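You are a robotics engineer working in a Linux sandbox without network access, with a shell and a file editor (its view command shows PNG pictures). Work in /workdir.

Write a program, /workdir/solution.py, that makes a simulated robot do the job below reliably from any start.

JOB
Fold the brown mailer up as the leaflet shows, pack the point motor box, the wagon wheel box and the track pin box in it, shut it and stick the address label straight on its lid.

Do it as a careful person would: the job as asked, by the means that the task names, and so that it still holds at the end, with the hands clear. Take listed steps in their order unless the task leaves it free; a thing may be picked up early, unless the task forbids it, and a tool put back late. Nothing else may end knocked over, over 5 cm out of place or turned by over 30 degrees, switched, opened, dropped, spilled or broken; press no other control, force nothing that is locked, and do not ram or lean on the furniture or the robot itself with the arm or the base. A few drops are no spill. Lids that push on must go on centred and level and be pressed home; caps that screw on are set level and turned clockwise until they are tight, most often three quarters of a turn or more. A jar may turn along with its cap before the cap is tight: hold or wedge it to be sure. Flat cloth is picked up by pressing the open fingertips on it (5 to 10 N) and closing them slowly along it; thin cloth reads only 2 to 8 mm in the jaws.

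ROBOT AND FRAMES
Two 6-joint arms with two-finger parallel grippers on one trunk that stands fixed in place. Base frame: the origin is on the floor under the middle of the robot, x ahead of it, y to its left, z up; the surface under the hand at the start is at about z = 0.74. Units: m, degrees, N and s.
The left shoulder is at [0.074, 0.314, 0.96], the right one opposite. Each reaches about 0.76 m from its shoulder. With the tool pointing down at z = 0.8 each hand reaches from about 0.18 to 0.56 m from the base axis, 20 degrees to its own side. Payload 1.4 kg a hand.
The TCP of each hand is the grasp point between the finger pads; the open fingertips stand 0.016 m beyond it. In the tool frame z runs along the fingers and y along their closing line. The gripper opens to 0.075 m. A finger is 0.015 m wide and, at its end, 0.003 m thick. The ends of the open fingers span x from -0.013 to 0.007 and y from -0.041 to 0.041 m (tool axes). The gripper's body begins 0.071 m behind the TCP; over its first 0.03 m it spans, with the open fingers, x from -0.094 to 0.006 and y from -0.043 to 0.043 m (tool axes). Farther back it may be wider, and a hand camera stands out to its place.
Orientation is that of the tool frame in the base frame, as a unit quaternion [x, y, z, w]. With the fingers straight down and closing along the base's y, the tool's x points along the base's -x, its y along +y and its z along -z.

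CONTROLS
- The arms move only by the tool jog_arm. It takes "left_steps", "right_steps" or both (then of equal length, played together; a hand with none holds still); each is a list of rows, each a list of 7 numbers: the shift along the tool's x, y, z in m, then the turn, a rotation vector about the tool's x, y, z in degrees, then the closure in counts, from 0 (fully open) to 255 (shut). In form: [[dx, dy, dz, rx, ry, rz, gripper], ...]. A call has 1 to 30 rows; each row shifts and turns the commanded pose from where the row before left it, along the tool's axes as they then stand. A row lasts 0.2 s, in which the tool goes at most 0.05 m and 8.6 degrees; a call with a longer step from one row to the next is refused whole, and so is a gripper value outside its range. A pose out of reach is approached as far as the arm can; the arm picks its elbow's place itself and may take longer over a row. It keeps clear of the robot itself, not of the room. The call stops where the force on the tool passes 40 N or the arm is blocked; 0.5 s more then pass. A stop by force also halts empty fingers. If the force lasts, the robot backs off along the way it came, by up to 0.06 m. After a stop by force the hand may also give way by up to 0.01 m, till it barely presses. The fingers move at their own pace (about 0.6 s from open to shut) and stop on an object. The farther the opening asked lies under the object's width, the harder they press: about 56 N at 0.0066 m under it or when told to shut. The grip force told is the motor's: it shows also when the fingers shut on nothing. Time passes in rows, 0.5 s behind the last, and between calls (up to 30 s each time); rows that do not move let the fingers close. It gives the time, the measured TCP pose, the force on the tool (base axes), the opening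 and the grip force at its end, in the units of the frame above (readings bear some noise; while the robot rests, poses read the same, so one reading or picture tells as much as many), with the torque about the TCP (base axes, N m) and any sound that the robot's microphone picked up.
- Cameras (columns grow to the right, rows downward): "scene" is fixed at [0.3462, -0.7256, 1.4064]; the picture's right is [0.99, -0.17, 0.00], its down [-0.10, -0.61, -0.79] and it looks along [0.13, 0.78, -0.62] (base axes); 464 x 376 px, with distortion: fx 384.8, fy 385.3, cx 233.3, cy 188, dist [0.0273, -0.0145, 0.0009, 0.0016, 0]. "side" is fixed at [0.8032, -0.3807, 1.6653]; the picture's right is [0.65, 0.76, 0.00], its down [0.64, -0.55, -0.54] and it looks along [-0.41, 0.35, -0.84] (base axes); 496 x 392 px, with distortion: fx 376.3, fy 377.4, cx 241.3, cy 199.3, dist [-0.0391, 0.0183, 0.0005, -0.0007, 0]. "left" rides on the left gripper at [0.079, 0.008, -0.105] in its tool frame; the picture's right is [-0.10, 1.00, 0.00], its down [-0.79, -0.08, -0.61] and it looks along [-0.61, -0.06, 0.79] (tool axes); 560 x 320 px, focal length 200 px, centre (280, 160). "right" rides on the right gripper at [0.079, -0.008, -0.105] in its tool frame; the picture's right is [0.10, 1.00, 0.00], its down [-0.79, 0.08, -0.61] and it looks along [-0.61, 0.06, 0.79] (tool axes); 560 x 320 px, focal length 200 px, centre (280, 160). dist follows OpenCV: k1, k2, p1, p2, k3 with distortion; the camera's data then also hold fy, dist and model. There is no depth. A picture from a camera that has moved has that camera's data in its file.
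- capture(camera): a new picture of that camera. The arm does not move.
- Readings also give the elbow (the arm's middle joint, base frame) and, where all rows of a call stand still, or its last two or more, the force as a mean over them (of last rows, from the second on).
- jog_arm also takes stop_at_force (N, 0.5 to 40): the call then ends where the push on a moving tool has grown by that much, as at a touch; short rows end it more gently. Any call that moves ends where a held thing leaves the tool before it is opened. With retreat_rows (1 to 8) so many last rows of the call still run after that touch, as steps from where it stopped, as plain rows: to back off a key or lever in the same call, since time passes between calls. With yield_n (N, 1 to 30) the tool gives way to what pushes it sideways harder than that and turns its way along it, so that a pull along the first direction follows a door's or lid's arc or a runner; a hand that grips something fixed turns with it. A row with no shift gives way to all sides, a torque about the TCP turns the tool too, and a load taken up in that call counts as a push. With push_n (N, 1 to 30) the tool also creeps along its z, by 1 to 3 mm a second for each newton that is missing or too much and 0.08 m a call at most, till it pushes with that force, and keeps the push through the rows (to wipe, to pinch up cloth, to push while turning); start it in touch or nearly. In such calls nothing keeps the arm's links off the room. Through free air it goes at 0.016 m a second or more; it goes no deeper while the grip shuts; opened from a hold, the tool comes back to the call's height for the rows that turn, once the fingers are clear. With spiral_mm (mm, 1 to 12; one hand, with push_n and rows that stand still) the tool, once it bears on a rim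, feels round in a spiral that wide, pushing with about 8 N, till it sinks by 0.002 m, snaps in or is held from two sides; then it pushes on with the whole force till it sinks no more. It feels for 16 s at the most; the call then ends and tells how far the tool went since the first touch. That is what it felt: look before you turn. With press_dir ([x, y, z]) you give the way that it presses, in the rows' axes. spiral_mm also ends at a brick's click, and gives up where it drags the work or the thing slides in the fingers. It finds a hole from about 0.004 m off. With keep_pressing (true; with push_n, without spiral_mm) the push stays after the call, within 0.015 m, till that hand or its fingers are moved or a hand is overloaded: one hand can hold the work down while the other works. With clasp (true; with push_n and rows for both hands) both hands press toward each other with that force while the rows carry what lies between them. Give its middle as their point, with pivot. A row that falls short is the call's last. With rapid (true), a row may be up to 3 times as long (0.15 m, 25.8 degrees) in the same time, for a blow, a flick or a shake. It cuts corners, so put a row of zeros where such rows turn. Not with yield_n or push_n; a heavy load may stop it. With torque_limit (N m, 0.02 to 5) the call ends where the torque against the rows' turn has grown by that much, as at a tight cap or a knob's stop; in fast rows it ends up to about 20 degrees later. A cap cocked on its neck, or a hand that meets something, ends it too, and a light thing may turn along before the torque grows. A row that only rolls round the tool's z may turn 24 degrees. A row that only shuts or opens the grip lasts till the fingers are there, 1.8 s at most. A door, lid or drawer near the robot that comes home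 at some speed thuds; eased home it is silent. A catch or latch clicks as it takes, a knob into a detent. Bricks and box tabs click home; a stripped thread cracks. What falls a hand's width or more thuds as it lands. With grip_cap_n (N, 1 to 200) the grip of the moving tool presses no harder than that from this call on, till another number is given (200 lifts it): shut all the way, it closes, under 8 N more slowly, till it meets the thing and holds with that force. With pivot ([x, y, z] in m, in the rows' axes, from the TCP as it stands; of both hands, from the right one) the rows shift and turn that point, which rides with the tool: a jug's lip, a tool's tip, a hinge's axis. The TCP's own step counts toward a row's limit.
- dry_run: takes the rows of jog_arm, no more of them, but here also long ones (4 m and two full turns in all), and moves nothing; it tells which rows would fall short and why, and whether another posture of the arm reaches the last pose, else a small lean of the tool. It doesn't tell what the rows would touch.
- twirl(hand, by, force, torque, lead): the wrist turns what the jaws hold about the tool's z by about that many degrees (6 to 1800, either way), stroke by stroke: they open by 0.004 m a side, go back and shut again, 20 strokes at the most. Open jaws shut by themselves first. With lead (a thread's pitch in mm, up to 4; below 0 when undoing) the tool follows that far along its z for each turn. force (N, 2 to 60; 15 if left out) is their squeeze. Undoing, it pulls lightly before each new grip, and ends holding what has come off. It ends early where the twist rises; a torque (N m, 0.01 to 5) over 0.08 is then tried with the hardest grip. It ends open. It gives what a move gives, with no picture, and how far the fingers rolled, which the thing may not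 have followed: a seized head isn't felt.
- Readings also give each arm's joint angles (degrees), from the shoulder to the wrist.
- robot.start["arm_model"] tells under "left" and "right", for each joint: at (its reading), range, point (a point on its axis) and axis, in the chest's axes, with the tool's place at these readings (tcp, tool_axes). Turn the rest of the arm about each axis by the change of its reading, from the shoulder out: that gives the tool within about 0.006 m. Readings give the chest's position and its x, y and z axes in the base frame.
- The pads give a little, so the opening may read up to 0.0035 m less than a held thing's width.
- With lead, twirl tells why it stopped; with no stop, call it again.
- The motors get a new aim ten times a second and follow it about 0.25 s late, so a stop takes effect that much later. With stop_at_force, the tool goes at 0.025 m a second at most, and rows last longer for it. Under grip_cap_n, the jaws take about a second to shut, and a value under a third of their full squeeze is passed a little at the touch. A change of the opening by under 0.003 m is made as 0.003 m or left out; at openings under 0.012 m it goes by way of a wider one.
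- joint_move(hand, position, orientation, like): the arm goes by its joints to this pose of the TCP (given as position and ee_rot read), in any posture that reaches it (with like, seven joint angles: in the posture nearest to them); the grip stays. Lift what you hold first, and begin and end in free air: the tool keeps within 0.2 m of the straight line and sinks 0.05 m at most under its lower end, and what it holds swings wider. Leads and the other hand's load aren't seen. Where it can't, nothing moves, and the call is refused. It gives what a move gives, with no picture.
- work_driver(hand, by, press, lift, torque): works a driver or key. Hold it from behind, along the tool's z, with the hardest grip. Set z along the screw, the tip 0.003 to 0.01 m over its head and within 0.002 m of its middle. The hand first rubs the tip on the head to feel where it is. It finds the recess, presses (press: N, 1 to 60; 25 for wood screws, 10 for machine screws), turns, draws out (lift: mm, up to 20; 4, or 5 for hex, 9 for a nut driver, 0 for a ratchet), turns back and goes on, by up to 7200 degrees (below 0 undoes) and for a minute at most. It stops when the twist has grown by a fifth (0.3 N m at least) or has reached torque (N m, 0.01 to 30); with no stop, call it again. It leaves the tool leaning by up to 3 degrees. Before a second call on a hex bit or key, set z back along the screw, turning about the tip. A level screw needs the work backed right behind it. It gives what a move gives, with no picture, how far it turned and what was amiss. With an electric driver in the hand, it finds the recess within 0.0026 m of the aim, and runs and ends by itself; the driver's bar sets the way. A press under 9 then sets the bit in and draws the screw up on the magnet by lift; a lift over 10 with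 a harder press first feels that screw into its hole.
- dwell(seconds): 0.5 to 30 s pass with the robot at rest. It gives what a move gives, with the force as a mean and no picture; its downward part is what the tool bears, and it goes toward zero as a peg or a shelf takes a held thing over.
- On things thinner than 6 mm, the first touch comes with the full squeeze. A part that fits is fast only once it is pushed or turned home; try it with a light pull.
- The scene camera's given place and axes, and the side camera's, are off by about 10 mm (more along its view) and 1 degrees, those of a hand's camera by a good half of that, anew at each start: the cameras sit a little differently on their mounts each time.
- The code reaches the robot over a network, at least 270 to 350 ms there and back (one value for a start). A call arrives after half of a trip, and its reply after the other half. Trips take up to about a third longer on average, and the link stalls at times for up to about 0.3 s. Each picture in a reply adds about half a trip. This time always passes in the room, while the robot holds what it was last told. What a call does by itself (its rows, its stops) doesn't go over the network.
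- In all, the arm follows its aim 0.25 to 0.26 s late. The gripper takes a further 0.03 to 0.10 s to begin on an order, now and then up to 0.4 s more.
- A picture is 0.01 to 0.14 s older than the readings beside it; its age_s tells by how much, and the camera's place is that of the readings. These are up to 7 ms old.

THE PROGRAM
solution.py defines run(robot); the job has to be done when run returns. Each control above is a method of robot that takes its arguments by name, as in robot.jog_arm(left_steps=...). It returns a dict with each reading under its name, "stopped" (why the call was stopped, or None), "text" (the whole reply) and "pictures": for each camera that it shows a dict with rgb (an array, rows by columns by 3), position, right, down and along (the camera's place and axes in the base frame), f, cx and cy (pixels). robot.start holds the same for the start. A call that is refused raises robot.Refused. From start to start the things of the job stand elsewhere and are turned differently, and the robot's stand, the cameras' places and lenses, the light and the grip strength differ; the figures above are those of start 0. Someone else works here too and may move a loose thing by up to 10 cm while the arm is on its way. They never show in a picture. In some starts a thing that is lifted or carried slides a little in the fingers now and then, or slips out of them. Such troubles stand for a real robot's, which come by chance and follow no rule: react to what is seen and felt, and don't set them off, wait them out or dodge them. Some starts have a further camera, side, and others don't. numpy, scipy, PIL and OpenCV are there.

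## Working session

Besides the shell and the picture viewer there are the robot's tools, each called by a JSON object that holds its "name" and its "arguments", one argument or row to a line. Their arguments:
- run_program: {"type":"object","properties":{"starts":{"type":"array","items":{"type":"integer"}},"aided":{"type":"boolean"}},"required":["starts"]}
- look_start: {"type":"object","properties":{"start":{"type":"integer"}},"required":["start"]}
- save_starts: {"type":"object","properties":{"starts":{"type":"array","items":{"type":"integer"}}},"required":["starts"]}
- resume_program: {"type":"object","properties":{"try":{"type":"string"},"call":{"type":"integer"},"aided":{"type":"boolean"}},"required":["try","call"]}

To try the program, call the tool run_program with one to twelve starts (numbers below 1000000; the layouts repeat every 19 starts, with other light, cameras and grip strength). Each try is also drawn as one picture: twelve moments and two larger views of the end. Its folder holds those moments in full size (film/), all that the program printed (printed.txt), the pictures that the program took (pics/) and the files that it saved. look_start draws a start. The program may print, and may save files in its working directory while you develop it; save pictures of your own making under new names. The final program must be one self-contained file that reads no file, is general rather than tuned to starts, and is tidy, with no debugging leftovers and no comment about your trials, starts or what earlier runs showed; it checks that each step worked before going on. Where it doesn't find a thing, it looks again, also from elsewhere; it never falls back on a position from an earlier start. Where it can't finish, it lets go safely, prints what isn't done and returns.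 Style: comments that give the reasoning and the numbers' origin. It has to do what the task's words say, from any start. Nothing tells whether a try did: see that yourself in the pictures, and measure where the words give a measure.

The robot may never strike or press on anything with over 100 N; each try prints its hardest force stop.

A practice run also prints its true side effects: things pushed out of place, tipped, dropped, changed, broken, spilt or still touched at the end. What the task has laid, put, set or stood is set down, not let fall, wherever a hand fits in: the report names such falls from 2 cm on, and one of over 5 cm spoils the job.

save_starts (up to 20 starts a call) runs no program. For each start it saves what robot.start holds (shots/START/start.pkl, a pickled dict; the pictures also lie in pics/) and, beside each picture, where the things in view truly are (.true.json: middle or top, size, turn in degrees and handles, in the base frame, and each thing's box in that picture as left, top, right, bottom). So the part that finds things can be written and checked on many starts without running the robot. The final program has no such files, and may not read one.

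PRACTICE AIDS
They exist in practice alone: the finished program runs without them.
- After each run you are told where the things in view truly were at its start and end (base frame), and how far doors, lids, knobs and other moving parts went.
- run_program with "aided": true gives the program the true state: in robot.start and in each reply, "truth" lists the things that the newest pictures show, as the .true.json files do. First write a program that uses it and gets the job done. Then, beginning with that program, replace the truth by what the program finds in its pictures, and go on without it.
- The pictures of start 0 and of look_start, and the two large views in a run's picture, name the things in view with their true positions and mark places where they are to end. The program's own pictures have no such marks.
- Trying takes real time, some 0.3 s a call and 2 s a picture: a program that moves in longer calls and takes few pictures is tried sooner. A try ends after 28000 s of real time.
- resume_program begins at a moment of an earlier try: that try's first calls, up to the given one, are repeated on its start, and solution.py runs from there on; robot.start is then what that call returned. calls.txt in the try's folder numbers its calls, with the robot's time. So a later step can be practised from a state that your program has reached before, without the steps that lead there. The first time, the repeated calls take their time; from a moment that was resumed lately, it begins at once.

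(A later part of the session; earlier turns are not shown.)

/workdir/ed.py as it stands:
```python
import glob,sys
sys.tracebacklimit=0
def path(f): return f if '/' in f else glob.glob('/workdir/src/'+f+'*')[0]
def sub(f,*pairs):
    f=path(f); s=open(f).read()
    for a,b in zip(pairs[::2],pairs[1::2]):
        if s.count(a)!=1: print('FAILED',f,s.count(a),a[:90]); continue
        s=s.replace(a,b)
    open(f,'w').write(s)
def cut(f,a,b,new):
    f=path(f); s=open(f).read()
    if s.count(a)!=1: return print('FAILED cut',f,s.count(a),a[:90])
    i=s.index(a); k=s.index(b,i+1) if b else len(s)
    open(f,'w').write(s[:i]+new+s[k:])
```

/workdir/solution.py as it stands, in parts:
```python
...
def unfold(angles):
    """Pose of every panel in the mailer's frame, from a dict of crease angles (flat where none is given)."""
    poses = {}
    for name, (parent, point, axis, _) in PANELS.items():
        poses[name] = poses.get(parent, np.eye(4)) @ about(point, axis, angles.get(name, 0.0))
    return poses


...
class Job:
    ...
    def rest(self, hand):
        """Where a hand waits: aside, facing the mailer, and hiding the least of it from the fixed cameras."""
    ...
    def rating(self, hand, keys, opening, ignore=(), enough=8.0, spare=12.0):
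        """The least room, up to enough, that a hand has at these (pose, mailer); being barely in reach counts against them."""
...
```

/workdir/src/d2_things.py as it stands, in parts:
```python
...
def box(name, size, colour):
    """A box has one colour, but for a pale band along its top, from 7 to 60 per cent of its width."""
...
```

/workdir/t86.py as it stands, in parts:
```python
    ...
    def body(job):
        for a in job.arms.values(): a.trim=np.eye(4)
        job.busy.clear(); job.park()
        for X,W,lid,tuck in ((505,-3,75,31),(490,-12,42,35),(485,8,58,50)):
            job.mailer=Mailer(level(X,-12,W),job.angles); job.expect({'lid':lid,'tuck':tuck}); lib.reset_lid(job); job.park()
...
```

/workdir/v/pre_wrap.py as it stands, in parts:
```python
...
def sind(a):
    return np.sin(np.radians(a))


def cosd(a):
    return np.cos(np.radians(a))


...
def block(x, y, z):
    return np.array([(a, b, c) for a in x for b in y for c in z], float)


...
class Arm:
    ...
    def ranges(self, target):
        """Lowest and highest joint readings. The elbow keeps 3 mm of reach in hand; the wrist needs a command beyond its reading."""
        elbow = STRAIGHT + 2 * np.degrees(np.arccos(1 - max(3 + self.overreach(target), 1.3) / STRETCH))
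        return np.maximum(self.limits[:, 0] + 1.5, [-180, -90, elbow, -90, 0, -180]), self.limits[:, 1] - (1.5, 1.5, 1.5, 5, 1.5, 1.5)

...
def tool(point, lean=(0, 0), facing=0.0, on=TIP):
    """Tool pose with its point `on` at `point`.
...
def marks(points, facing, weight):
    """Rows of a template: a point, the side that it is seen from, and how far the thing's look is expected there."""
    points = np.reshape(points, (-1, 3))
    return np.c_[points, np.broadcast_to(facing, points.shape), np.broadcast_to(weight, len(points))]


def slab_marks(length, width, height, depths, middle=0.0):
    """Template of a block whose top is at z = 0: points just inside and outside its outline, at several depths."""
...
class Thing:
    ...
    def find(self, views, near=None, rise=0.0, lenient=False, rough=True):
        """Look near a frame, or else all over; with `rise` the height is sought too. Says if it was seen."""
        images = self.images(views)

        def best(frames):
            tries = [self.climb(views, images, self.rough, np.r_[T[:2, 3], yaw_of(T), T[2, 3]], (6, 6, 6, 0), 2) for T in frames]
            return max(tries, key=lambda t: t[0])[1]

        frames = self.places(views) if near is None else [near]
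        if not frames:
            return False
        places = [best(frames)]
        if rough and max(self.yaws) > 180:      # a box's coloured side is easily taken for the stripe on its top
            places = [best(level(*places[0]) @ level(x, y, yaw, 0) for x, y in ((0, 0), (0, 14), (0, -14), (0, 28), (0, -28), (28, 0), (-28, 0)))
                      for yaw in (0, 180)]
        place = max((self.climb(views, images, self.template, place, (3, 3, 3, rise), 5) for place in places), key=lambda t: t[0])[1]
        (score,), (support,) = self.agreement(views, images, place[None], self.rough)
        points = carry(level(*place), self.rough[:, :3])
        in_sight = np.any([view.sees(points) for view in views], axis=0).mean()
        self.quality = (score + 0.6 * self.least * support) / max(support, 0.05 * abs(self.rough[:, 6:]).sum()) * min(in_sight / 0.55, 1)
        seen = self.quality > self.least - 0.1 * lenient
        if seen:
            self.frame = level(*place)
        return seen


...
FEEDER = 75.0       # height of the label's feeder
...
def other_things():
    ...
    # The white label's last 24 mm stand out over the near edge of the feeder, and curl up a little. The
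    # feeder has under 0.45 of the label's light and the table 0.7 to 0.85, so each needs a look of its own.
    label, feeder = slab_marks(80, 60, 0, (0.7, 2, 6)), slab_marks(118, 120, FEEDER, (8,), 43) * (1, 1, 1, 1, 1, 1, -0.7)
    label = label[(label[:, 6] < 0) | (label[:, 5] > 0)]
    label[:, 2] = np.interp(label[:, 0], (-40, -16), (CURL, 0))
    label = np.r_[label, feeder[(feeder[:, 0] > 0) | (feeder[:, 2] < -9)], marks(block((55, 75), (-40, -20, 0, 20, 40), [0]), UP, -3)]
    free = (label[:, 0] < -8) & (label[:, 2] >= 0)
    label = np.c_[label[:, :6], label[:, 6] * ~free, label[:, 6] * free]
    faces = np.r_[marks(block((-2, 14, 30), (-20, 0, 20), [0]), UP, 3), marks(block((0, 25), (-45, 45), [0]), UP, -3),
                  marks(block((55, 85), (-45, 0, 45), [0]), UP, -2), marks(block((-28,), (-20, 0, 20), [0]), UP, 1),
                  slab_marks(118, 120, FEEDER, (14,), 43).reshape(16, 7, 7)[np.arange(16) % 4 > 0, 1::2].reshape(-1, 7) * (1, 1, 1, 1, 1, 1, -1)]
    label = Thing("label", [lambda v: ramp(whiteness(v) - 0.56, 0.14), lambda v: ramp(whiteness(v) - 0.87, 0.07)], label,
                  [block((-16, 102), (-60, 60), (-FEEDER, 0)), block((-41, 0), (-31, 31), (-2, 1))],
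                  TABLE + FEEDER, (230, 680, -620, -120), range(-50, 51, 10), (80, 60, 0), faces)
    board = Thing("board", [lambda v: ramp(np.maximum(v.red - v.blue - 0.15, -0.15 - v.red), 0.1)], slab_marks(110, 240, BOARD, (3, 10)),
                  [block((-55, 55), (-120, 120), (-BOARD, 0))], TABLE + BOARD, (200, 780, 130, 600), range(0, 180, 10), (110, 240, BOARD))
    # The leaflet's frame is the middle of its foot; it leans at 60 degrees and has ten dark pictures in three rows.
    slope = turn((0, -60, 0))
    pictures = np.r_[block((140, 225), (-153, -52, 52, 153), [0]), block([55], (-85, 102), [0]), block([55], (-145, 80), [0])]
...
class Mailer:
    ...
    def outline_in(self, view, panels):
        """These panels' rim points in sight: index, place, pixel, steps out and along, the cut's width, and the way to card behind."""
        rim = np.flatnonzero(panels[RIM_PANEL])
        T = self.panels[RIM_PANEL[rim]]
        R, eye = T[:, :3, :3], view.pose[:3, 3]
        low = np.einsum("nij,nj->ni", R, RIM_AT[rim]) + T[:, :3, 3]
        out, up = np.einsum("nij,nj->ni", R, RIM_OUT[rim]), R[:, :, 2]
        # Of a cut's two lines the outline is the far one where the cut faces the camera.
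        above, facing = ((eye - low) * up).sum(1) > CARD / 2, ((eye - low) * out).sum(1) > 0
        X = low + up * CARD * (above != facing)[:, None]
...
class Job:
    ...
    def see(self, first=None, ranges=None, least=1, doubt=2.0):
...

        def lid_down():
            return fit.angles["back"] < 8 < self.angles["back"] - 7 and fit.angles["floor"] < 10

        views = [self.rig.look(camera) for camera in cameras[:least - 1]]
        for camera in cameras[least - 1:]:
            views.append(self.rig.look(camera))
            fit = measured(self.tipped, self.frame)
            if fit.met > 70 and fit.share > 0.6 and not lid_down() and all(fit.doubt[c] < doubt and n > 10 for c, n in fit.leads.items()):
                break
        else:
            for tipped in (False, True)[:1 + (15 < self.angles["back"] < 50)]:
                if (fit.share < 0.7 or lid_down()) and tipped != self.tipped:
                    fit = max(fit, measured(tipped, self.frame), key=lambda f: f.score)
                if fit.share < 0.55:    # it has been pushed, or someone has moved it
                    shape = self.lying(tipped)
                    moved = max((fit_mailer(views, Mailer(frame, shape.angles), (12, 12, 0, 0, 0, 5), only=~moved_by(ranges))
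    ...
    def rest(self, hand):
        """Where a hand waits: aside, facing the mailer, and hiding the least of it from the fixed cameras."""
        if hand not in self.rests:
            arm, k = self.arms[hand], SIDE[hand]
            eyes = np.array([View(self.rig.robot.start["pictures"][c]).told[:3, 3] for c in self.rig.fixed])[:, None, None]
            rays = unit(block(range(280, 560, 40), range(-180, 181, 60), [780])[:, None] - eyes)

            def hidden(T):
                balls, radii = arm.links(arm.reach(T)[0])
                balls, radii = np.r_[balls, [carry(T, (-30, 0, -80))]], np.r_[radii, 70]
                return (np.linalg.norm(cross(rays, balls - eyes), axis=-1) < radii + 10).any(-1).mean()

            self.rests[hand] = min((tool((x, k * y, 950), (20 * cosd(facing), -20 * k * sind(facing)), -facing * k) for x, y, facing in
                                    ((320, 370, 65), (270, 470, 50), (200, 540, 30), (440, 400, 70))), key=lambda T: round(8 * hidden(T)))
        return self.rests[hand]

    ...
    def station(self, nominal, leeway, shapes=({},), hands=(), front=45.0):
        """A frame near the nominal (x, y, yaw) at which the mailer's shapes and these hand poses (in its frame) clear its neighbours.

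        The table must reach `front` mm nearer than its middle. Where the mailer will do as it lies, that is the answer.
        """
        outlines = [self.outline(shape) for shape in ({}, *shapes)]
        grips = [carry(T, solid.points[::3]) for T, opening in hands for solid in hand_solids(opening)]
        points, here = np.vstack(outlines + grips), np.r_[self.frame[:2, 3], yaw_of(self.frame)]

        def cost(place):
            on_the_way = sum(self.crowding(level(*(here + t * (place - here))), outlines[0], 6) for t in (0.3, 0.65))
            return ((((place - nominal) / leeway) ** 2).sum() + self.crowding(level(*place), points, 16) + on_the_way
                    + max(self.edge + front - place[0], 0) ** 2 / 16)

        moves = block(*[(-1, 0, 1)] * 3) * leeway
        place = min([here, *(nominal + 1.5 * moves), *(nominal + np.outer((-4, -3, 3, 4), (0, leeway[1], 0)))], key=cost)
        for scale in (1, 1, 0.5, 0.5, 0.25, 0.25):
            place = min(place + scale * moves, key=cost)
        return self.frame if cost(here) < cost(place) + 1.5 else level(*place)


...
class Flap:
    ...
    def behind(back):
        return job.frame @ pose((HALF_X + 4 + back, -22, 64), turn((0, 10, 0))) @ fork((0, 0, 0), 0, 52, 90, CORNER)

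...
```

```bash
cd /workdir && cp v/src_118pre/*.py src/ && cat > e1.py <<'E'
from ed import *
sub('d2_things','''    faces = np.r_[marks(block((-2, 14, 30)''','''    flanks = slab_marks(118, 120, FEEDER, (14,), 43).reshape(16, 7, 7)[np.arange(16) % 4 > 0, 1::2].reshape(-1, 7)
    faces = np.r_[marks(block((-2, 14, 30)''',
'''                  slab_marks(118, 120, FEEDER, (14,), 43).reshape(16, 7, 7)[np.arange(16) % 4 > 0, 1::2].reshape(-1, 7) * (1, 1, 1, 1, 1, 1, -1)]''',
'''                  flanks * (1, 1, 1, 1, 1, 1, -1)]''',
'''        self.quality = (score + 0.6 * self.least * support) / max(support, 0.05 * abs(self.rough[:, 6:]).sum()) * min(in_sight / 0.55, 1)''',
'''        self.quality = ((score + 0.6 * self.least * support) / max(support, 0.05 * abs(self.rough[:, 6:]).sum())
                        * min(in_sight / 0.55, 1))''')
sub('f_job','''            if fit.met > 70 and fit.share > 0.6 and not lid_down() and all(fit.doubt[c] < doubt and n > 10 for c, n in fit.leads.items()):''',
'''            if (fit.met > 70 and fit.share > 0.6 and not lid_down()
                    and all(fit.doubt[c] < doubt and n > 10 for c, n in fit.leads.items())):''',
'''            self.rests[hand] = min((tool((x, k * y, 950), (20 * cosd(facing), -20 * k * sind(facing)), -facing * k) for x, y, facing in
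                                    ((320, 370, 65), (270, 470, 50), (200, 540, 30), (440, 400, 70))), key=lambda T: round(8 * hidden(T)))''',
'''            self.rests[hand] = min((tool((x, k * y, 950), (20 * cosd(facing), -20 * k * sind(facing)), -facing * k)
                                    for x, y, facing in ((320, 370, 65), (270, 470, 50), (200, 540, 30), (440, 400, 70))),
                                   key=lambda T: round(8 * hidden(T)))''',
'''"""A frame near the nominal (x, y, yaw) at which the mailer's shapes and these hand poses (in its frame) clear its neighbours.''',
'''"""A frame near the nominal (x, y, yaw) at which the mailer's shapes and these hand poses on it clear its neighbours.''')
sub('b_arm','''"""Lowest and highest joint readings. The elbow keeps 3 mm of reach in hand; the wrist needs a command beyond its reading."""''',
'''"""Lowest and highest joint readings; the elbow keeps 3 mm of reach in hand, the wrist 5 degrees for its lag."""''')
sub('d_see','''"""These panels' rim points in sight: index, place, pixel, steps out and along, the cut's width, and the way to card behind."""''',
'''"""These panels' rim points in sight: index, place, pixel, steps out and along, the cut's width, the way to card behind."""''')
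E
python3 e1.py; sed -i 's/^L=124/L=132/' wrap.py; python3 wrap.py; ./build; diff v/pre_wrap.py solution.py | grep '^>' | cut -c3- | head -120
```

```text
3011 lines
        """Lowest and highest joint readings; the elbow keeps 3 mm of reach in hand, the wrist 5 degrees for its lag."""
        return np.maximum(self.limits[:, 0] + 1.5, [-180, -90, elbow, -90, 0, -180]), self.limits[:, 1] - (1.5, 1.5, 1.5, 5,
                                                                                                           1.5, 1.5)
                                      int(round(255 * (1 - np.clip(opening / OPEN, 0, 1))))]
                                     for step, (_, opening) in zip(steps, path)]
        score = np.concatenate([[]] + [self.agreement(views, images, places[i:i + 3000], few)[0]
                                       for i in range(0, len(places), 3000)])
            places = [best(level(*places[0]) @ level(x, y, yaw, 0)
                           for x, y in ((0, 0), (0, 14), (0, -14), (0, 28), (0, -28), (28, 0), (-28, 0)))
        place = max((self.climb(views, images, self.template, place, (3, 3, 3, rise), 5) for place in places),
                    key=lambda t: t[0])[1]
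        self.quality = ((score + 0.6 * self.least * support) / max(support, 0.05 * abs(self.rough[:, 6:]).sum())
                        * min(in_sight / 0.55, 1))
    stripes = [block(np.linspace(-0.4, 0.4, 7) * length, np.multiply(across, width), [0])
               for across in ((-0.35, 0.03), (0.16, 0.42))]
    return Thing(name, [colour, pale], template[across > -0.42],
                 [block((-length / 2, length / 2), (-width / 2, width / 2), (-height, 0))],
             box("wagon wheel box", (75, 45, 16),
                 lambda v: ramp(np.minimum.reduce([-0.32 - v.blue - v.red, 0.45 - v.red, v.light + 1]), 0.2)),
    label = np.r_[label, feeder[(feeder[:, 0] > 0) | (feeder[:, 2] < -9)],
                  marks(block((55, 75), (-40, -20, 0, 20, 40), [0]), UP, -3)]
    flanks = slab_marks(118, 120, FEEDER, (14,), 43).reshape(16, 7, 7)[np.arange(16) % 4 > 0, 1::2].reshape(-1, 7)
                  flanks * (1, 1, 1, 1, 1, 1, -1)]
    board = Thing("board", [lambda v: ramp(np.maximum(v.red - v.blue - 0.15, -0.15 - v.red), 0.1)],
                  slab_marks(110, 240, BOARD, (3, 10)),
                  [block((-55, 55), (-120, 120), (-BOARD, 0))], TABLE + BOARD, (200, 780, 130, 600), range(0, 180, 10),
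                  (110, 240, BOARD))
                    [np.r_[block((0, 165), (-212, 212), [0]), block([155], (-212, 212), [268])]], TABLE, (540, 950, -250, 250),
                    range(-30, 31, 6))
    return Thing("mailer", [brown], marks(points, UP, 1), SLABS["floor"].pieces, TABLE, (180, 600, -250, 250), range(-45, 46, 5),
                 (1, 1, 1))
        """These panels' rim points in sight: index, place, pixel, steps out and along, the cut's width, the way to card behind."""
    cv2.polylines(view.hidden, np.round(np.stack([uv - 2.5 * along, uv + 2.5 * along], 1)[beyond > 6]).astype(np.int32),
                  False, 1, 2)
        for arm, q, e in zip(rig.arms.values(), working,
                             (x[:24], x[24:48])):     # the fingertips lie only some mm from their reading
            if (fit.met > 70 and fit.share > 0.6 and not lid_down()
                    and all(fit.doubt[c] < doubt and n > 10 for c, n in fit.leads.items())):
        self.mailer = Mailer(fit.frame, {**self.angles, **{c: fit.angles[c] for name in fit.leads for c in alike(name, 0)},
                                         "floor": 0})
                ways = (route(arm, goal, opening, self.world(), Posture(self.arms[other]), guard, keep)
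                        for keep in (18, 9)[:1 + stays])
            self.rests[hand] = min((tool((x, k * y, 950), (20 * cosd(facing), -20 * k * sind(facing)), -facing * k)
                                    for x, y, facing in ((320, 370, 65), (270, 470, 50), (200, 540, 30), (440, 400, 70))),
                                   key=lambda T: round(8 * hidden(T)))
            worst = min(worst, enough - miss - farther / 3 + 0.5,
                        *(v for n, v in room.items() if not n.startswith(("fingers table", *ignore))))
        under = ["fingers table"] + ["fingers " + n
                                     for n, T in unfold({**self.angles, **shapes[0]}).items() if abs(T[2, 2]) > 0.999]
                    return sum(min(self.room(hand, arm.solve(pose(t * way) @ here, arm.q)[0], arm.grip).values())
                               for t in (0.3, 0.6, 1))
                ways = [45 * unit(a * UP - b * here[:3, 2] + (c, 0, 0))
                        for a, b, c in ((0.3, 1, 0), (1, 1, 0), (1, 0, 0), (1, 0, 0.7))]
        """A frame near the nominal (x, y, yaw) at which the mailer's shapes and these hand poses on it clear its neighbours.
        options = [(p, [(withdrawn(ear_key(job, angle, p, at), d), job.mailer.folded({"back": angle})) for d in (0, 10)])
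                   for p in choices]
            job.hold("left", [(-30, 125), (-30, 60), (0, 140)], 10, [ear_key(job, a, a - 40) for a in (30, 60, 90)],
                     [{}, {"back": 97}])
    keys = [unfold(job.angles)["front"] @ astride((-HALF_X - 48, y * k, CARD / 2), (cosd(p), -k * sind(p), 0), (0, k, 0))
            for p in pitches]
    key = job.feasible(hand, [(T, [(withdrawn(m.frame @ T, d), m) for m in ends for d in (0, 45)]) for T in keys], 48,
                       FINGERS_ON_CARD)
        job.hold("left", [(0, 130), (-15, 150)], 10, [ear_key(job, job.angles["back"], 0), ear_key(job, 90, 49)],
                 [{}, {"back": 90}])
        job.see(hand, {**({} if held else {"back": (28, 94)}), **({outer: (36, 94)} if rolled else {outer: (0, 70), top: (0, 60)})},
                least=2)
                rated.append((min(room, job.rating("left", keys, rest[-1], ("fingers board", "fingers " + box.name), 6)), key,
                              *rest))
        return wing_key(job, hand, max(job.angles["lid"], 2) if lid is None else lid,
                        job.angles[hand + " wing"] if wing is None else wing)
        ends = [(max(job.angles["lid"], 2), lid)] + [(job.angles[name], job.angles[name] if wing is None else wing)
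                                                     for name in WINGS]
        rig.go("left", *((pose(lead) @ T, w) for T, w in (vee_key(job, *step, min(r, most), off) for step in way)), speed=50,
               slack=15)
```

```bash
cd /workdir && cat > e1.py <<'E'
from ed import *
sub('b_arm','''        return np.maximum(self.limits[:, 0] + 1.5, [-180, -90, elbow, -90, 0, -180]), self.limits[:, 1] - (1.5, 1.5, 1.5, 5,
                                                                                                           1.5, 1.5)''',
'''        return (np.maximum(self.limits[:, 0] + 1.5, [-180, -90, elbow, -90, 0, -180]),
                self.limits[:, 1] - (1.5, 1.5, 1.5, 5, 1.5, 1.5))''')
sub('d_see','''        for arm, q, e in zip(rig.arms.values(), working,
                             (x[:24], x[24:48])):     # the fingertips lie only some mm from their reading''',
'''        # The fingertips lie only some mm from their reading.
        for arm, q, e in zip(rig.arms.values(), working, (x[:24], x[24:48])):''')
sub('f_job','''        under = ["fingers table"] + ["fingers " + n
                                     for n, T in unfold({**self.angles, **shapes[0]}).items() if abs(T[2, 2]) > 0.999]''',
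'''        under = ["fingers table"] + ["fingers " + n for n, T in unfold({**self.angles, **shapes[0]}).items()
                                     if abs(T[2, 2]) > 0.999]''')
sub('i_pack','''                rated.append((min(room, job.rating("left", keys, rest[-1], ("fingers board", "fingers " + box.name), 6)), key,
                              *rest))''','''                rated.append((min(room, job.rating("left", keys, rest[-1], ("fingers board", "fingers " + box.name), 6)),
                              key, *rest))''')
E
python3 e1.py; ./build; python3 - <<'E'
import ast,difflib
def strip(f):
    t=ast.parse(open(f).read())
    for n in ast.walk(t):
        if isinstance(n,(ast.FunctionDef,ast.ClassDef,ast.Module)) and ast.get_docstring(n): n.body=n.body[1:] or [ast.Pass()]
    return ast.unparse(t).splitlines()
print('\n'.join(l[:230] for l in difflib.unified_diff(strip('/workdir/v/solution_117.py'),strip('/workdir/solution.py'),lineterm='',n=0)))
E
cat src/e_room.py | head -0; grep -n "flanks" src/d2_things.py
```

```text
3011 lines
--- 
+++ 
@@ -667 +667,2 @@
-    faces = np.r_[marks(block((-2, 14, 30), (-20, 0, 20), [0]), UP, 3), marks(block((0, 25), (-45, 45), [0]), UP, -3), marks(block((55, 85), (-45, 0, 45), [0]), UP, -2), marks(block((-28,), (-20, 0, 20), [0]), UP, 1), slab_marks(
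+    flanks = slab_marks(118, 120, FEEDER, (14,), 43).reshape(16, 7, 7)[np.arange(16) % 4 > 0, 1::2].reshape(-1, 7)
+    faces = np.r_[marks(block((-2, 14, 30), (-20, 0, 20), [0]), UP, 3), marks(block((0, 25), (-45, 45), [0]), UP, -3), marks(block((55, 85), (-45, 0, 45), [0]), UP, -2), marks(block((-28,), (-20, 0, 20), [0]), UP, 1), flanks * (1
@@ -2321 +2322 @@
-    peeled = []
+    peeled, places = ([], [])
@@ -2332,2 +2333,2 @@
-        place = label_on_lid(job)
-        return place is not None
+        places.append(label_on_lid(job))
+        return places[-1] is not None
@@ -2335,0 +2337,3 @@
+    askew = abs(gap(job.frame, places[-1])[5])
+    if askew > 6:
+        raise Defeat(f'the label sticks {askew:.0f} degrees askew')
191:    flanks = slab_marks(118, 120, FEEDER, (14,), 43).reshape(16, 7, 7)[np.arange(16) % 4 > 0, 1::2].reshape(-1, 7)
194:                  flanks * (1, 1, 1, 1, 1, 1, -1)]
```

{"name": "run_program", "arguments": {
  "starts": [180,181,182,183,184,185,186,187,188,189,190,191]
}}

```text
start 180: the program ran to its end; ended at 1422 s after 946 calls; force stops 0; side effects: none; picture: runs/118_start180/film.png
truly, at the start (base frame, m): brown mailer middle [0.331, -0.071, 0.741], turned -98.0 degrees; point motor box middle [0.609, 0.331, 0.754], turned -46.0 degrees; brown mailer inside top [0.335, -0.072, 0.743], turned -98.0 degrees; wagon wheel box middle [0.55, 0.273, 0.754], turned -46.0 degrees; track pin box middle [0.492, 0.216, 0.754], turned -46.0 degrees; address label middle [0.418, -0.453, 0.815], turned -86.0 degrees; brown mailer right outer wall middle [0.314, -0.2, 0.741], turned to -0.0 degrees (shut 90.0, open 0.0); brown mailer right front ear middle [0.225, -0.173, 0.741], turned to -0.0 degrees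 (shut 90.0, open 0.0); brown mailer front wall middle [0.239, -0.059, 0.741], turned to 0.0 degrees (shut 90.0, open 0.0); brown mailer right wall top middle [0.309, -0.24, 0.741], turned to 0.0 degrees (shut 90.0, open 0.0); brown mailer right back ear middle [0.407, -0.198, 0.741], turned to 0.0 degrees (shut 90.0, open 0.0); brown mailer back wall middle [0.424, -0.084, 0.741], turned to -0.0 degrees (shut 90.0, open 0.0); brown mailer right inner wall middle [0.304, -0.279, 0.741], turned to 0.0 degrees (shut 90.0, open 0.0); brown mailer left front ear middle [0.256, 0.055, 0.741], turned to -0.0 degrees (shut 90.0, open 0.0); brown mailer left outer wall middle [0.348, 0.058, 0.741], turned to -0.0 degrees (shut 90.0, open 0.0); brown mailer left back ear middle [0.437, 0.031, 0.741], turned to 0.0 degrees (shut 90.0, open 0.0)
truly, at the end (base frame, m): address label middle [0.457, -0.033, 0.814], turned -100.0 degrees; label feeder middle [0.461, -0.45, 0.777], turned -86.0 degrees; order board middle [0.555, 0.274, 0.743], turned -46.0 degrees; brown mailer left wall top middle [0.476, 0.077, 0.814], turned to 92.8 degrees (shut 90.0, open 0.0); brown mailer left outer wall middle [0.477, 0.081, 0.778], turned to 89.6 degrees (shut 90.0, open 0.0); brown mailer left inner wall middle [0.476, 0.074, 0.778], turned to 87.0 degrees (shut 90.0, open 0.0); brown mailer left lid wing middle [0.477, 0.069, 0.785], turned to 88.8 degrees (shut 90.0, open 0.0); brown mailer front wall middle [0.405, -0.002, 0.778], turned to 89.4 degrees (shut 90.0, open 0.0); brown mailer tuck flap middle [0.408, -0.003, 0.777], turned to 88.2 degrees (shut 90.0, open 0.0); brown mailer lid middle [0.461, -0.012, 0.812], turned to 91.4 degrees (shut 90.0, open 0.0)
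truly, parts that move: brown mailer right outer wall turns from 90 (shut) to 0 (open) degrees: -0 at the start, -0.4 to 90.3 on the way, 89.7 at the end; brown mailer right front ear turns from 90 (shut) to 0 (open) degrees: -0 at the start, -50.2 to 160.4 on the way, 89.5 at the end; brown mailer front wall turns from 90 (shut) to 0 (open) degrees: 0 at the start, 0 to 155 on the way, 89.4 at the end; brown mailer right wall top turns from 90 (shut) to 0 (open) degrees: 0 at the start, -0.8 to 99.1 on the way, 94.7 at the end; brown mailer right back ear turns from 90 (shut) to 0 (open) degrees: 0 at the start, 0 to 168.2 on the way, 89.5 at the end; brown mailer back wall turns from 90 (shut) to 0 (open) degrees: -0 at the start, -0 to 92.4 on the way, 91 at the end; brown mailer right inner wall turns from 90 (shut) to 0 (open) degrees: 0 at the start, -0.8 to 100.7 on the way, 84.7 at the end; brown mailer left front ear turns from 90 (shut) to 0 (open) degrees: -0 at the start, -50.2 to 161.4 on the way, 89.5 at the end
packing the wagon wheel box: the left hand finds no free way to [432.  35. 906.]
The mailer is folded, packed, shut and labelled.

start 181: the program ran to its end; ended at 1252 s after 863 calls; force stops 0; side effects: none; picture: runs/118_start181/film.png
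truly, at the start (base frame, m): brown mailer middle [0.404, -0.066, 0.741], turned -109.0 degrees; point motor box middle [0.59, 0.319, 0.754], turned 55.0 degrees; brown mailer inside top [0.408, -0.067, 0.743], turned -109.0 degrees; wagon wheel box middle [0.657, 0.271, 0.754], turned 55.0 degrees; track pin box middle [0.723, 0.224, 0.754], turned 55.0 degrees; address label middle [0.527, -0.417, 0.815], turned -69.0 degrees; brown mailer front wall middle [0.316, -0.036, 0.741], turned to 0.0 degrees (shut 90.0, open 0.0); brown mailer right front ear middle [0.28, -0.146, 0.741], turned to -0.0 degrees (shut 90.0, open 0.0); brown mailer right outer wall middle [0.362, -0.189, 0.741], turned to -0.0 degrees (shut 90.0, open 0.0); brown mailer right wall top middle [0.35, -0.227, 0.741], turned to 0.0 degrees (shut 90.0, open 0.0); brown mailer left front ear middle [0.355, 0.072, 0.741], turned to -0.0 degrees (shut 90.0, open 0.0); brown mailer right inner wall middle [0.337, -0.264, 0.741], turned to 0.0 degrees (shut 90.0, open 0.0); brown mailer back wall middle [0.492, -0.096, 0.741], turned to -0.0 degrees (shut 90.0, open 0.0); brown mailer right back ear middle [0.454, -0.205, 0.741], turned to 0.0 degrees (shut 90.0, open 0.0); brown mailer left outer wall middle [0.446, 0.057, 0.741], turned to -0.0 degrees (shut 90.0, open 0.0); brown mailer left wall top middle [0.459, 0.095, 0.741], turned to 0.0 degrees (shut 90.0, open 0.0)
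truly, at the end (base frame, m): address label middle [0.452, -0.031, 0.814], turned -96.0 degrees; brown mailer left wall top middle [0.465, 0.078, 0.814], turned to 94.7 degrees (shut 90.0, open 0.0); brown mailer left outer wall middle [0.465, 0.082, 0.778], turned to 89.7 degrees (shut 90.0, open 0.0); brown mailer left inner wall middle [0.464, 0.075, 0.778], turned to 84.7 degrees (shut 90.0, open 0.0); brown mailer left lid wing middle [0.466, 0.07, 0.785], turned to 89.2 degrees (shut 90.0, open 0.0); order board middle [0.657, 0.273, 0.743], turned 55.0 degrees; brown mailer front wall middle [0.402, -0.008, 0.778], turned to 89.4 degrees (shut 90.0, open 0.0); brown mailer lid middle [0.459, -0.012, 0.812], turned to 91.4 degrees (shut 90.0, open 0.0); label feeder middle [0.567, -0.402, 0.777], turned -69.0 degrees
truly, parts that move: brown mailer front wall turns from 90 (shut) to 0 (open) degrees: 0 at the start, 0 to 152 on the way, 89.4 at the end; brown mailer right front ear turns from 90 (shut) to 0 (open) degrees: -0 at the start, -39.5 to 160.3 on the way, 89.5 at the end; brown mailer right outer wall turns from 90 (shut) to 0 (open) degrees: -0 at the start, -0.3 to 90.3 on the way, 89.7 at the end; brown mailer right wall top turns from 90 (shut) to 0 (open) degrees: 0 at the start, -0.7 to 99.5 on the way, 94.7 at the end; brown mailer left front ear turns from 90 (shut) to 0 (open) degrees: -0 at the start, -39.5 to 160.6 on the way, 89.5 at the end; brown mailer right inner wall turns from 90 (shut) to 0 (open) degrees: 0 at the start, -0.7 to 106.9 on the way, 84.8 at the end; brown mailer back wall turns from 90 (shut) to 0 (open) degrees: -0 at the start, -0 to 92.4 on the way, 91 at the end; brown mailer right back ear turns from 90 (shut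) to 0 (open) degrees: 0 at the start, 0 to 163.2 on the way, 89.5 at the end
The mailer is folded, packed, shut and labelled.

start 182: the program ran to its end; ended at 1271 s after 836 calls; force stops 0; side effects: none; picture: runs/118_start182/film.png
truly, at the start (base frame, m): brown mailer middle [0.279, -0.02, 0.741], turned -74.0 degrees; point motor box middle [0.524, 0.347, 0.754], turned -83.0 degrees; brown mailer inside top [0.282, -0.019, 0.743], turned -74.0 degrees; wagon wheel box middle [0.443, 0.337, 0.754], turned -83.0 degrees; track pin box middle [0.361, 0.328, 0.754], turned -83.0 degrees; address label middle [0.382, -0.382, 0.815], turned -94.0 degrees; brown mailer front wall middle [0.189, -0.046, 0.741], turned to 0.0 degrees (shut 90.0, open 0.0); brown mailer back wall middle [0.368, 0.005, 0.741], turned to -0.0 degrees (shut 90.0, open 0.0); brown mailer right outer wall middle [0.314, -0.145, 0.741], turned to -0.0 degrees (shut 90.0, open 0.0); brown mailer right front ear middle [0.222, -0.156, 0.741], turned to -0.0 degrees (shut 90.0, open 0.0); brown mailer right back ear middle [0.398, -0.106, 0.741], turned to 0.0 degrees (shut 90.0, open 0.0); brown mailer left outer wall middle [0.243, 0.105, 0.741], turned to -0.0 degrees (shut 90.0, open 0.0); brown mailer right wall top middle [0.325, -0.184, 0.741], turned to 0.0 degrees (shut 90.0, open 0.0); brown mailer left front ear middle [0.159, 0.065, 0.741], turned to -0.0 degrees (shut 90.0, open 0.0); brown mailer left back ear middle [0.335, 0.116, 0.741], turned to 0.0 degrees (shut 90.0, open 0.0); brown mailer left wall top middle [0.232, 0.143, 0.741], turned to 0.0 degrees (shut 90.0, open 0.0)
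truly, at the end (base frame, m): address label middle [0.441, -0.041, 0.814], turned -93.0 degrees; label feeder middle [0.425, -0.385, 0.777], turned -94.0 degrees; order board middle [0.445, 0.338, 0.743], turned -83.0 degrees; brown mailer left wall top middle [0.446, 0.073, 0.814], turned to 93.2 degrees (shut 90.0, open 0.0); brown mailer left outer wall middle [0.446, 0.076, 0.778], turned to 89.6 degrees (shut 90.0, open 0.0); brown mailer left inner wall middle [0.446, 0.069, 0.778], turned to 86.2 degrees (shut 90.0, open 0.0); brown mailer left lid wing middle [0.447, 0.065, 0.785], turned to 89.2 degrees (shut 90.0, open 0.0); brown mailer right wall top middle [0.436, -0.107, 0.814], turned to 94.7 degrees (shut 90.0, open 0.0); brown mailer front wall middle [0.384, -0.014, 0.778], turned to 89.4 degrees (shut 90.0, open 0.0); brown mailer right outer wall middle [0.436, -0.111, 0.778], turned to 89.7 degrees (shut 90.0, open 0.0); brown mailer tuck flap middle [0.387, -0.014, 0.777], turned to 88.2 degrees (shut 90.0, open 0.0); brown mailer lid middle [0.441, -0.017, 0.812], turned to 91.4 degrees (shut 90.0, open 0.0); brown mailer right inner wall middle [0.436, -0.103, 0.778], turned to 84.7 degrees (shut 90.0, open 0.0); brown mailer right lid wing middle [0.438, -0.1, 0.785], turned to 89.2 degrees (shut 90.0, open 0.0)
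truly, parts that move: brown mailer front wall turns from 90 (shut) to 0 (open) degrees: 0 at the start, 0 to 162.1 on the way, 89.4 at the end; brown mailer back wall turns from 90 (shut) to 0 (open) degrees: -0 at the start, -0 to 92.4 on the way, 91 at the end; brown mailer right outer wall turns from 90 (shut) to 0 (open) degrees: -0 at the start, -0.8 to 90.3 on the way, 89.7 at the end; brown mailer right front ear turns from 90 (shut) to 0 (open) degrees: -0 at the start, -74.8 to 160.6 on the way, 89.5 at the end; brown mailer right back ear turns from 90 (shut) to 0 (open) degrees: 0 at the start, 0 to 164.9 on the way, 89.5 at the end; brown mailer left outer wall turns from 90 (shut) to 0 (open) degrees: -0 at the start, -1.1 to 90.3 on the way, 89.6 at the end; brown mailer right wall top turns from 90 (shut) to 0 (open) degrees: 0 at the start, -1.1 to 99.2 on the way, 94.7 at the end; brown mailer left front ear turns from 90 (shut) to 0 (open) degrees: -0 at the start, -74.8 to 160.5 on the way, 89.5 at the end
The mailer is folded, packed, shut and labelled.

start 183: the program ran to its end; ended at 1413 s after 920 calls; force stops 1, the hardest at 40 N; side effects: none; picture: runs/118_start183/film.png
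truly, at the start (base frame, m): brown mailer middle [0.387, -0.019, 0.741], turned -96.0 degrees; point motor box middle [0.513, 0.348, 0.754], turned 99.0 degrees; brown mailer inside top [0.391, -0.019, 0.743], turned -96.0 degrees; wagon wheel box middle [0.594, 0.36, 0.754], turned 99.0 degrees; track pin box middle [0.675, 0.372, 0.754], turned 99.0 degrees; address label middle [0.5, -0.393, 0.815], turned -67.0 degrees; brown mailer right front ear middle [0.284, -0.124, 0.741], turned to -0.0 degrees (shut 90.0, open 0.0); brown mailer front wall middle [0.294, -0.01, 0.741], turned to 0.0 degrees (shut 90.0, open 0.0); brown mailer right outer wall middle [0.374, -0.148, 0.741], turned to -0.0 degrees (shut 90.0, open 0.0); brown mailer left inner wall middle [0.407, 0.189, 0.741], turned to 0.0 degrees (shut 90.0, open 0.0); brown mailer right wall top middle [0.37, -0.188, 0.741], turned to 0.0 degrees (shut 90.0, open 0.0); brown mailer left wall top middle [0.403, 0.15, 0.741], turned to 0.0 degrees (shut 90.0, open 0.0); brown mailer right inner wall middle [0.366, -0.227, 0.741], turned to 0.0 degrees (shut 90.0, open 0.0); brown mailer right back ear middle [0.467, -0.142, 0.741], turned to 0.0 degrees (shut 90.0, open 0.0); brown mailer back wall middle [0.479, -0.028, 0.741], turned to -0.0 degrees (shut 90.0, open 0.0); brown mailer left front ear middle [0.307, 0.105, 0.741], turned to -0.0 degrees (shut 90.0, open 0.0)
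truly, at the end (base frame, m): address label middle [0.454, -0.028, 0.814], turned -97.0 degrees; order board middle [0.593, 0.36, 0.743], turned 99.0 degrees; brown mailer left wall top middle [0.468, 0.08, 0.814], turned to 92.8 degrees (shut 90.0, open 0.0); brown mailer left outer wall middle [0.468, 0.083, 0.778], turned to 89.6 degrees (shut 90.0, open 0.0); brown mailer left inner wall middle [0.467, 0.076, 0.778], turned to 87.0 degrees (shut 90.0, open 0.0); brown mailer left lid wing middle [0.469, 0.072, 0.785], turned to 88.9 degrees (shut 90.0, open 0.0); label feeder middle [0.54, -0.375, 0.777], turned -67.0 degrees; brown mailer front wall middle [0.401, -0.003, 0.778], turned to 89.4 degrees (shut 90.0, open 0.0); brown mailer lid middle [0.458, -0.01, 0.812], turned to 91.4 degrees (shut 90.0, open 0.0)
truly, parts that move: brown mailer right front ear turns from 90 (shut) to 0 (open) degrees: -0 at the start, -42.3 to 162.2 on the way, 89.5 at the end; brown mailer front wall turns from 90 (shut) to 0 (open) degrees: 0 at the start, 0 to 153.1 on the way, 89.4 at the end; brown mailer right outer wall turns from 90 (shut) to 0 (open) degrees: -0 at the start, -0.1 to 90.3 on the way, 89.6 at the end; brown mailer left inner wall turns from 90 (shut) to 0 (open) degrees: 0 at the start, 0 to 110.1 on the way, 87 at the end; brown mailer right wall top turns from 90 (shut) to 0 (open) degrees: 0 at the start, -0.5 to 99.5 on the way, 92.9 at the end; brown mailer left wall top turns from 90 (shut) to 0 (open) degrees: 0 at the start, 0 to 98.7 on the way, 92.8 at the end; brown mailer right inner wall turns from 90 (shut) to 0 (open) degrees: 0 at the start, -0.6 to 110.4 on the way, 86.6 at the end; brown mailer right back ear turns from 90 (shut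) to 0 (open) degrees: 0 at the start, 0 to 163.8 on the way, 89.5 at the end
packing the wagon wheel box: the left arm was stopped on its way: stopped in row 8 (left hand): the held thing left the tool; the commanded pose is now the measured one
The mailer is folded, packed, shut and labelled.

start 184: the program ran to its end; ended at 1414 s after 983 calls; force stops 0; side effects: none; picture: runs/118_start184/film.png
truly, at the start (base frame, m): brown mailer middle [0.427, -0.017, 0.741], turned -85.0 degrees; point motor box middle [0.391, 0.358, 0.754], turned 107.0 degrees; brown mailer inside top [0.431, -0.017, 0.743], turned -85.0 degrees; wagon wheel box middle [0.469, 0.382, 0.754], turned 107.0 degrees; track pin box middle [0.548, 0.406, 0.754], turned 107.0 degrees; address label middle [0.546, -0.371, 0.815], turned -90.0 degrees; brown mailer front wall middle [0.335, -0.026, 0.741], turned to 0.0 degrees (shut 90.0, open 0.0); brown mailer right front ear middle [0.347, -0.14, 0.741], turned to -0.0 degrees (shut 90.0, open 0.0); brown mailer left inner wall middle [0.408, 0.191, 0.741], turned to 0.0 degrees (shut 90.0, open 0.0); brown mailer left front ear middle [0.325, 0.089, 0.741], turned to -0.0 degrees (shut 90.0, open 0.0); brown mailer right outer wall middle [0.44, -0.146, 0.741], turned to -0.0 degrees (shut 90.0, open 0.0); brown mailer left wall top middle [0.411, 0.152, 0.741], turned to 0.0 degrees (shut 90.0, open 0.0); brown mailer right wall top middle [0.443, -0.186, 0.741], turned to 0.0 degrees (shut 90.0, open 0.0); brown mailer left outer wall middle [0.415, 0.112, 0.741], turned to -0.0 degrees (shut 90.0, open 0.0); brown mailer right inner wall middle [0.447, -0.225, 0.741], turned to 0.0 degrees (shut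 90.0, open 0.0); order board middle [0.468, 0.382, 0.743], turned 107.0 degrees
truly, at the end (base frame, m): address label middle [0.449, -0.035, 0.814], turned -94.0 degrees; order board middle [0.468, 0.382, 0.743], turned 107.0 degrees; brown mailer left wall top middle [0.46, 0.076, 0.814], turned to 94.6 degrees (shut 90.0, open 0.0); brown mailer left outer wall middle [0.461, 0.08, 0.778], turned to 89.7 degrees (shut 90.0, open 0.0); brown mailer left inner wall middle [0.46, 0.073, 0.778], turned to 84.8 degrees (shut 90.0, open 0.0); brown mailer left lid wing middle [0.462, 0.069, 0.785], turned to 89.2 degrees (shut 90.0, open 0.0); brown mailer front wall middle [0.398, -0.01, 0.778], turned to 89.3 degrees (shut 90.0, open 0.0); brown mailer tuck flap middle [0.401, -0.01, 0.777], turned to 88.3 degrees (shut 90.0, open 0.0); brown mailer lid middle [0.455, -0.014, 0.812], turned to 91.4 degrees (shut 90.0, open 0.0)
truly, parts that move: brown mailer front wall turns from 90 (shut) to 0 (open) degrees: 0 at the start, 0 to 154.7 on the way, 89.3 at the end; brown mailer right front ear turns from 90 (shut) to 0 (open) degrees: -0 at the start, -48.7 to 160.4 on the way, 89.5 at the end; brown mailer left inner wall turns from 90 (shut) to 0 (open) degrees: 0 at the start, -0.8 to 101.4 on the way, 84.8 at the end; brown mailer left front ear turns from 90 (shut) to 0 (open) degrees: -0 at the start, -48.7 to 160.5 on the way, 89.5 at the end; brown mailer right outer wall turns from 90 (shut) to 0 (open) degrees: -0 at the start, -0.1 to 90.3 on the way, 89.6 at the end; brown mailer left wall top turns from 90 (shut) to 0 (open) degrees: 0 at the start, -0.7 to 99.2 on the way, 94.6 at the end; brown mailer right wall top turns from 90 (shut) to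 0 (open) degrees: 0 at the start, -0.6 to 99.4 on the way, 94 at the end; brown mailer left outer wall turns from 90 (shut) to 0 (open) degrees: -0 at the start, -2.6 to 90.3 on the way, 89.7 at the end
The mailer is folded, packed, shut and labelled.

start 185: the program ran to its end; ended at 1315 s after 909 calls; force stops 0; side effects: none; picture: runs/118_start185/film.png
truly, at the start (base frame, m): brown mailer middle [0.249, -0.017, 0.741], turned -102.0 degrees; point motor box middle [0.435, 0.436, 0.754], turned 2.0 degrees; brown mailer inside top [0.253, -0.018, 0.743], turned -102.0 degrees; wagon wheel box middle [0.439, 0.354, 0.754], turned 2.0 degrees; track pin box middle [0.442, 0.273, 0.754], turned 2.0 degrees; address label middle [0.357, -0.433, 0.815], turned -68.0 degrees; brown mailer back wall middle [0.341, -0.036, 0.741], turned to -0.0 degrees (shut 90.0, open 0.0); brown mailer front wall middle [0.159, 0.002, 0.741], turned to 0.0 degrees (shut 90.0, open 0.0); brown mailer left outer wall middle [0.276, 0.11, 0.741], turned to -0.0 degrees (shut 90.0, open 0.0); brown mailer left back ear middle [0.362, 0.077, 0.741], turned to 0.0 degrees (shut 90.0, open 0.0); brown mailer right outer wall middle [0.223, -0.144, 0.741], turned to -0.0 degrees (shut 90.0, open 0.0); brown mailer right back ear middle [0.316, -0.148, 0.741], turned to 0.0 degrees (shut 90.0, open 0.0); brown mailer left inner wall middle [0.292, 0.188, 0.741], turned to 0.0 degrees (shut 90.0, open 0.0); brown mailer left front ear middle [0.183, 0.114, 0.741], turned to -0.0 degrees (shut 90.0, open 0.0); brown mailer lid middle [0.43, -0.054, 0.741], turned to -0.0 degrees (shut 90.0, open 0.0); brown mailer left wall top middle [0.284, 0.149,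 0.741], turned to 0.0 degrees (shut 90.0, open 0.0)
truly, at the end (base frame, m): address label middle [0.462, -0.044, 0.814], turned -92.0 degrees; label feeder middle [0.397, -0.417, 0.777], turned -68.0 degrees; order board middle [0.443, 0.358, 0.743], turned 2.0 degrees; brown mailer right wall top middle [0.458, -0.113, 0.814], turned to 94.7 degrees (shut 90.0, open 0.0); brown mailer right outer wall middle [0.458, -0.117, 0.778], turned to 89.7 degrees (shut 90.0, open 0.0); brown mailer right inner wall middle [0.458, -0.11, 0.778], turned to 84.7 degrees (shut 90.0, open 0.0); brown mailer right lid wing middle [0.46, -0.106, 0.785], turned to 89.2 degrees (shut 90.0, open 0.0); brown mailer left wall top middle [0.464, 0.067, 0.814], turned to 93.4 degrees (shut 90.0, open 0.0); brown mailer left outer wall middle [0.464, 0.07, 0.778], turned to 89.6 degrees (shut 90.0, open 0.0); brown mailer left inner wall middle [0.464, 0.063, 0.778], turned to 86.0 degrees (shut 90.0, open 0.0); brown mailer lid middle [0.461, -0.023, 0.812], turned to 91.4 degrees (shut 90.0, open 0.0); brown mailer front wall middle [0.404, -0.021, 0.778], turned to 89.3 degrees (shut 90.0, open 0.0); brown mailer back wall middle [0.517, -0.025, 0.778], turned to 91.0 degrees (shut 90.0, open 0.0)
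truly, parts that move: brown mailer back wall turns from 90 (shut) to 0 (open) degrees: -0 at the start, -0 to 92.4 on the way, 91 at the end; brown mailer front wall turns from 90 (shut) to 0 (open) degrees: 0 at the start, 0 to 161.9 on the way, 89.3 at the end; brown mailer left outer wall turns from 90 (shut) to 0 (open) degrees: -0 at the start, -2 to 90.2 on the way, 89.6 at the end; brown mailer left back ear turns from 90 (shut) to 0 (open) degrees: 0 at the start, 0 to 163.6 on the way, 89.5 at the end; brown mailer right outer wall turns from 90 (shut) to 0 (open) degrees: -0 at the start, -0.1 to 90.3 on the way, 89.7 at the end; brown mailer right back ear turns from 90 (shut) to 0 (open) degrees: 0 at the start, 0 to 159.7 on the way, 89.5 at the end; brown mailer left inner wall turns from 90 (shut) to 0 (open) degrees: 0 at the start, -0.4 to 108.6 on the way, 86 at the end; brown mailer left front ear turns from 90 (shut) to 0 (open) degrees: -0 at the start, -75.1 to 159.6 on the way, 89.5 at the end
The mailer is folded, packed, shut and labelled.

start 186: the program ran to its end; ended at 1272 s after 833 calls; force stops 0; side effects: none; picture: runs/118_start186/film.png
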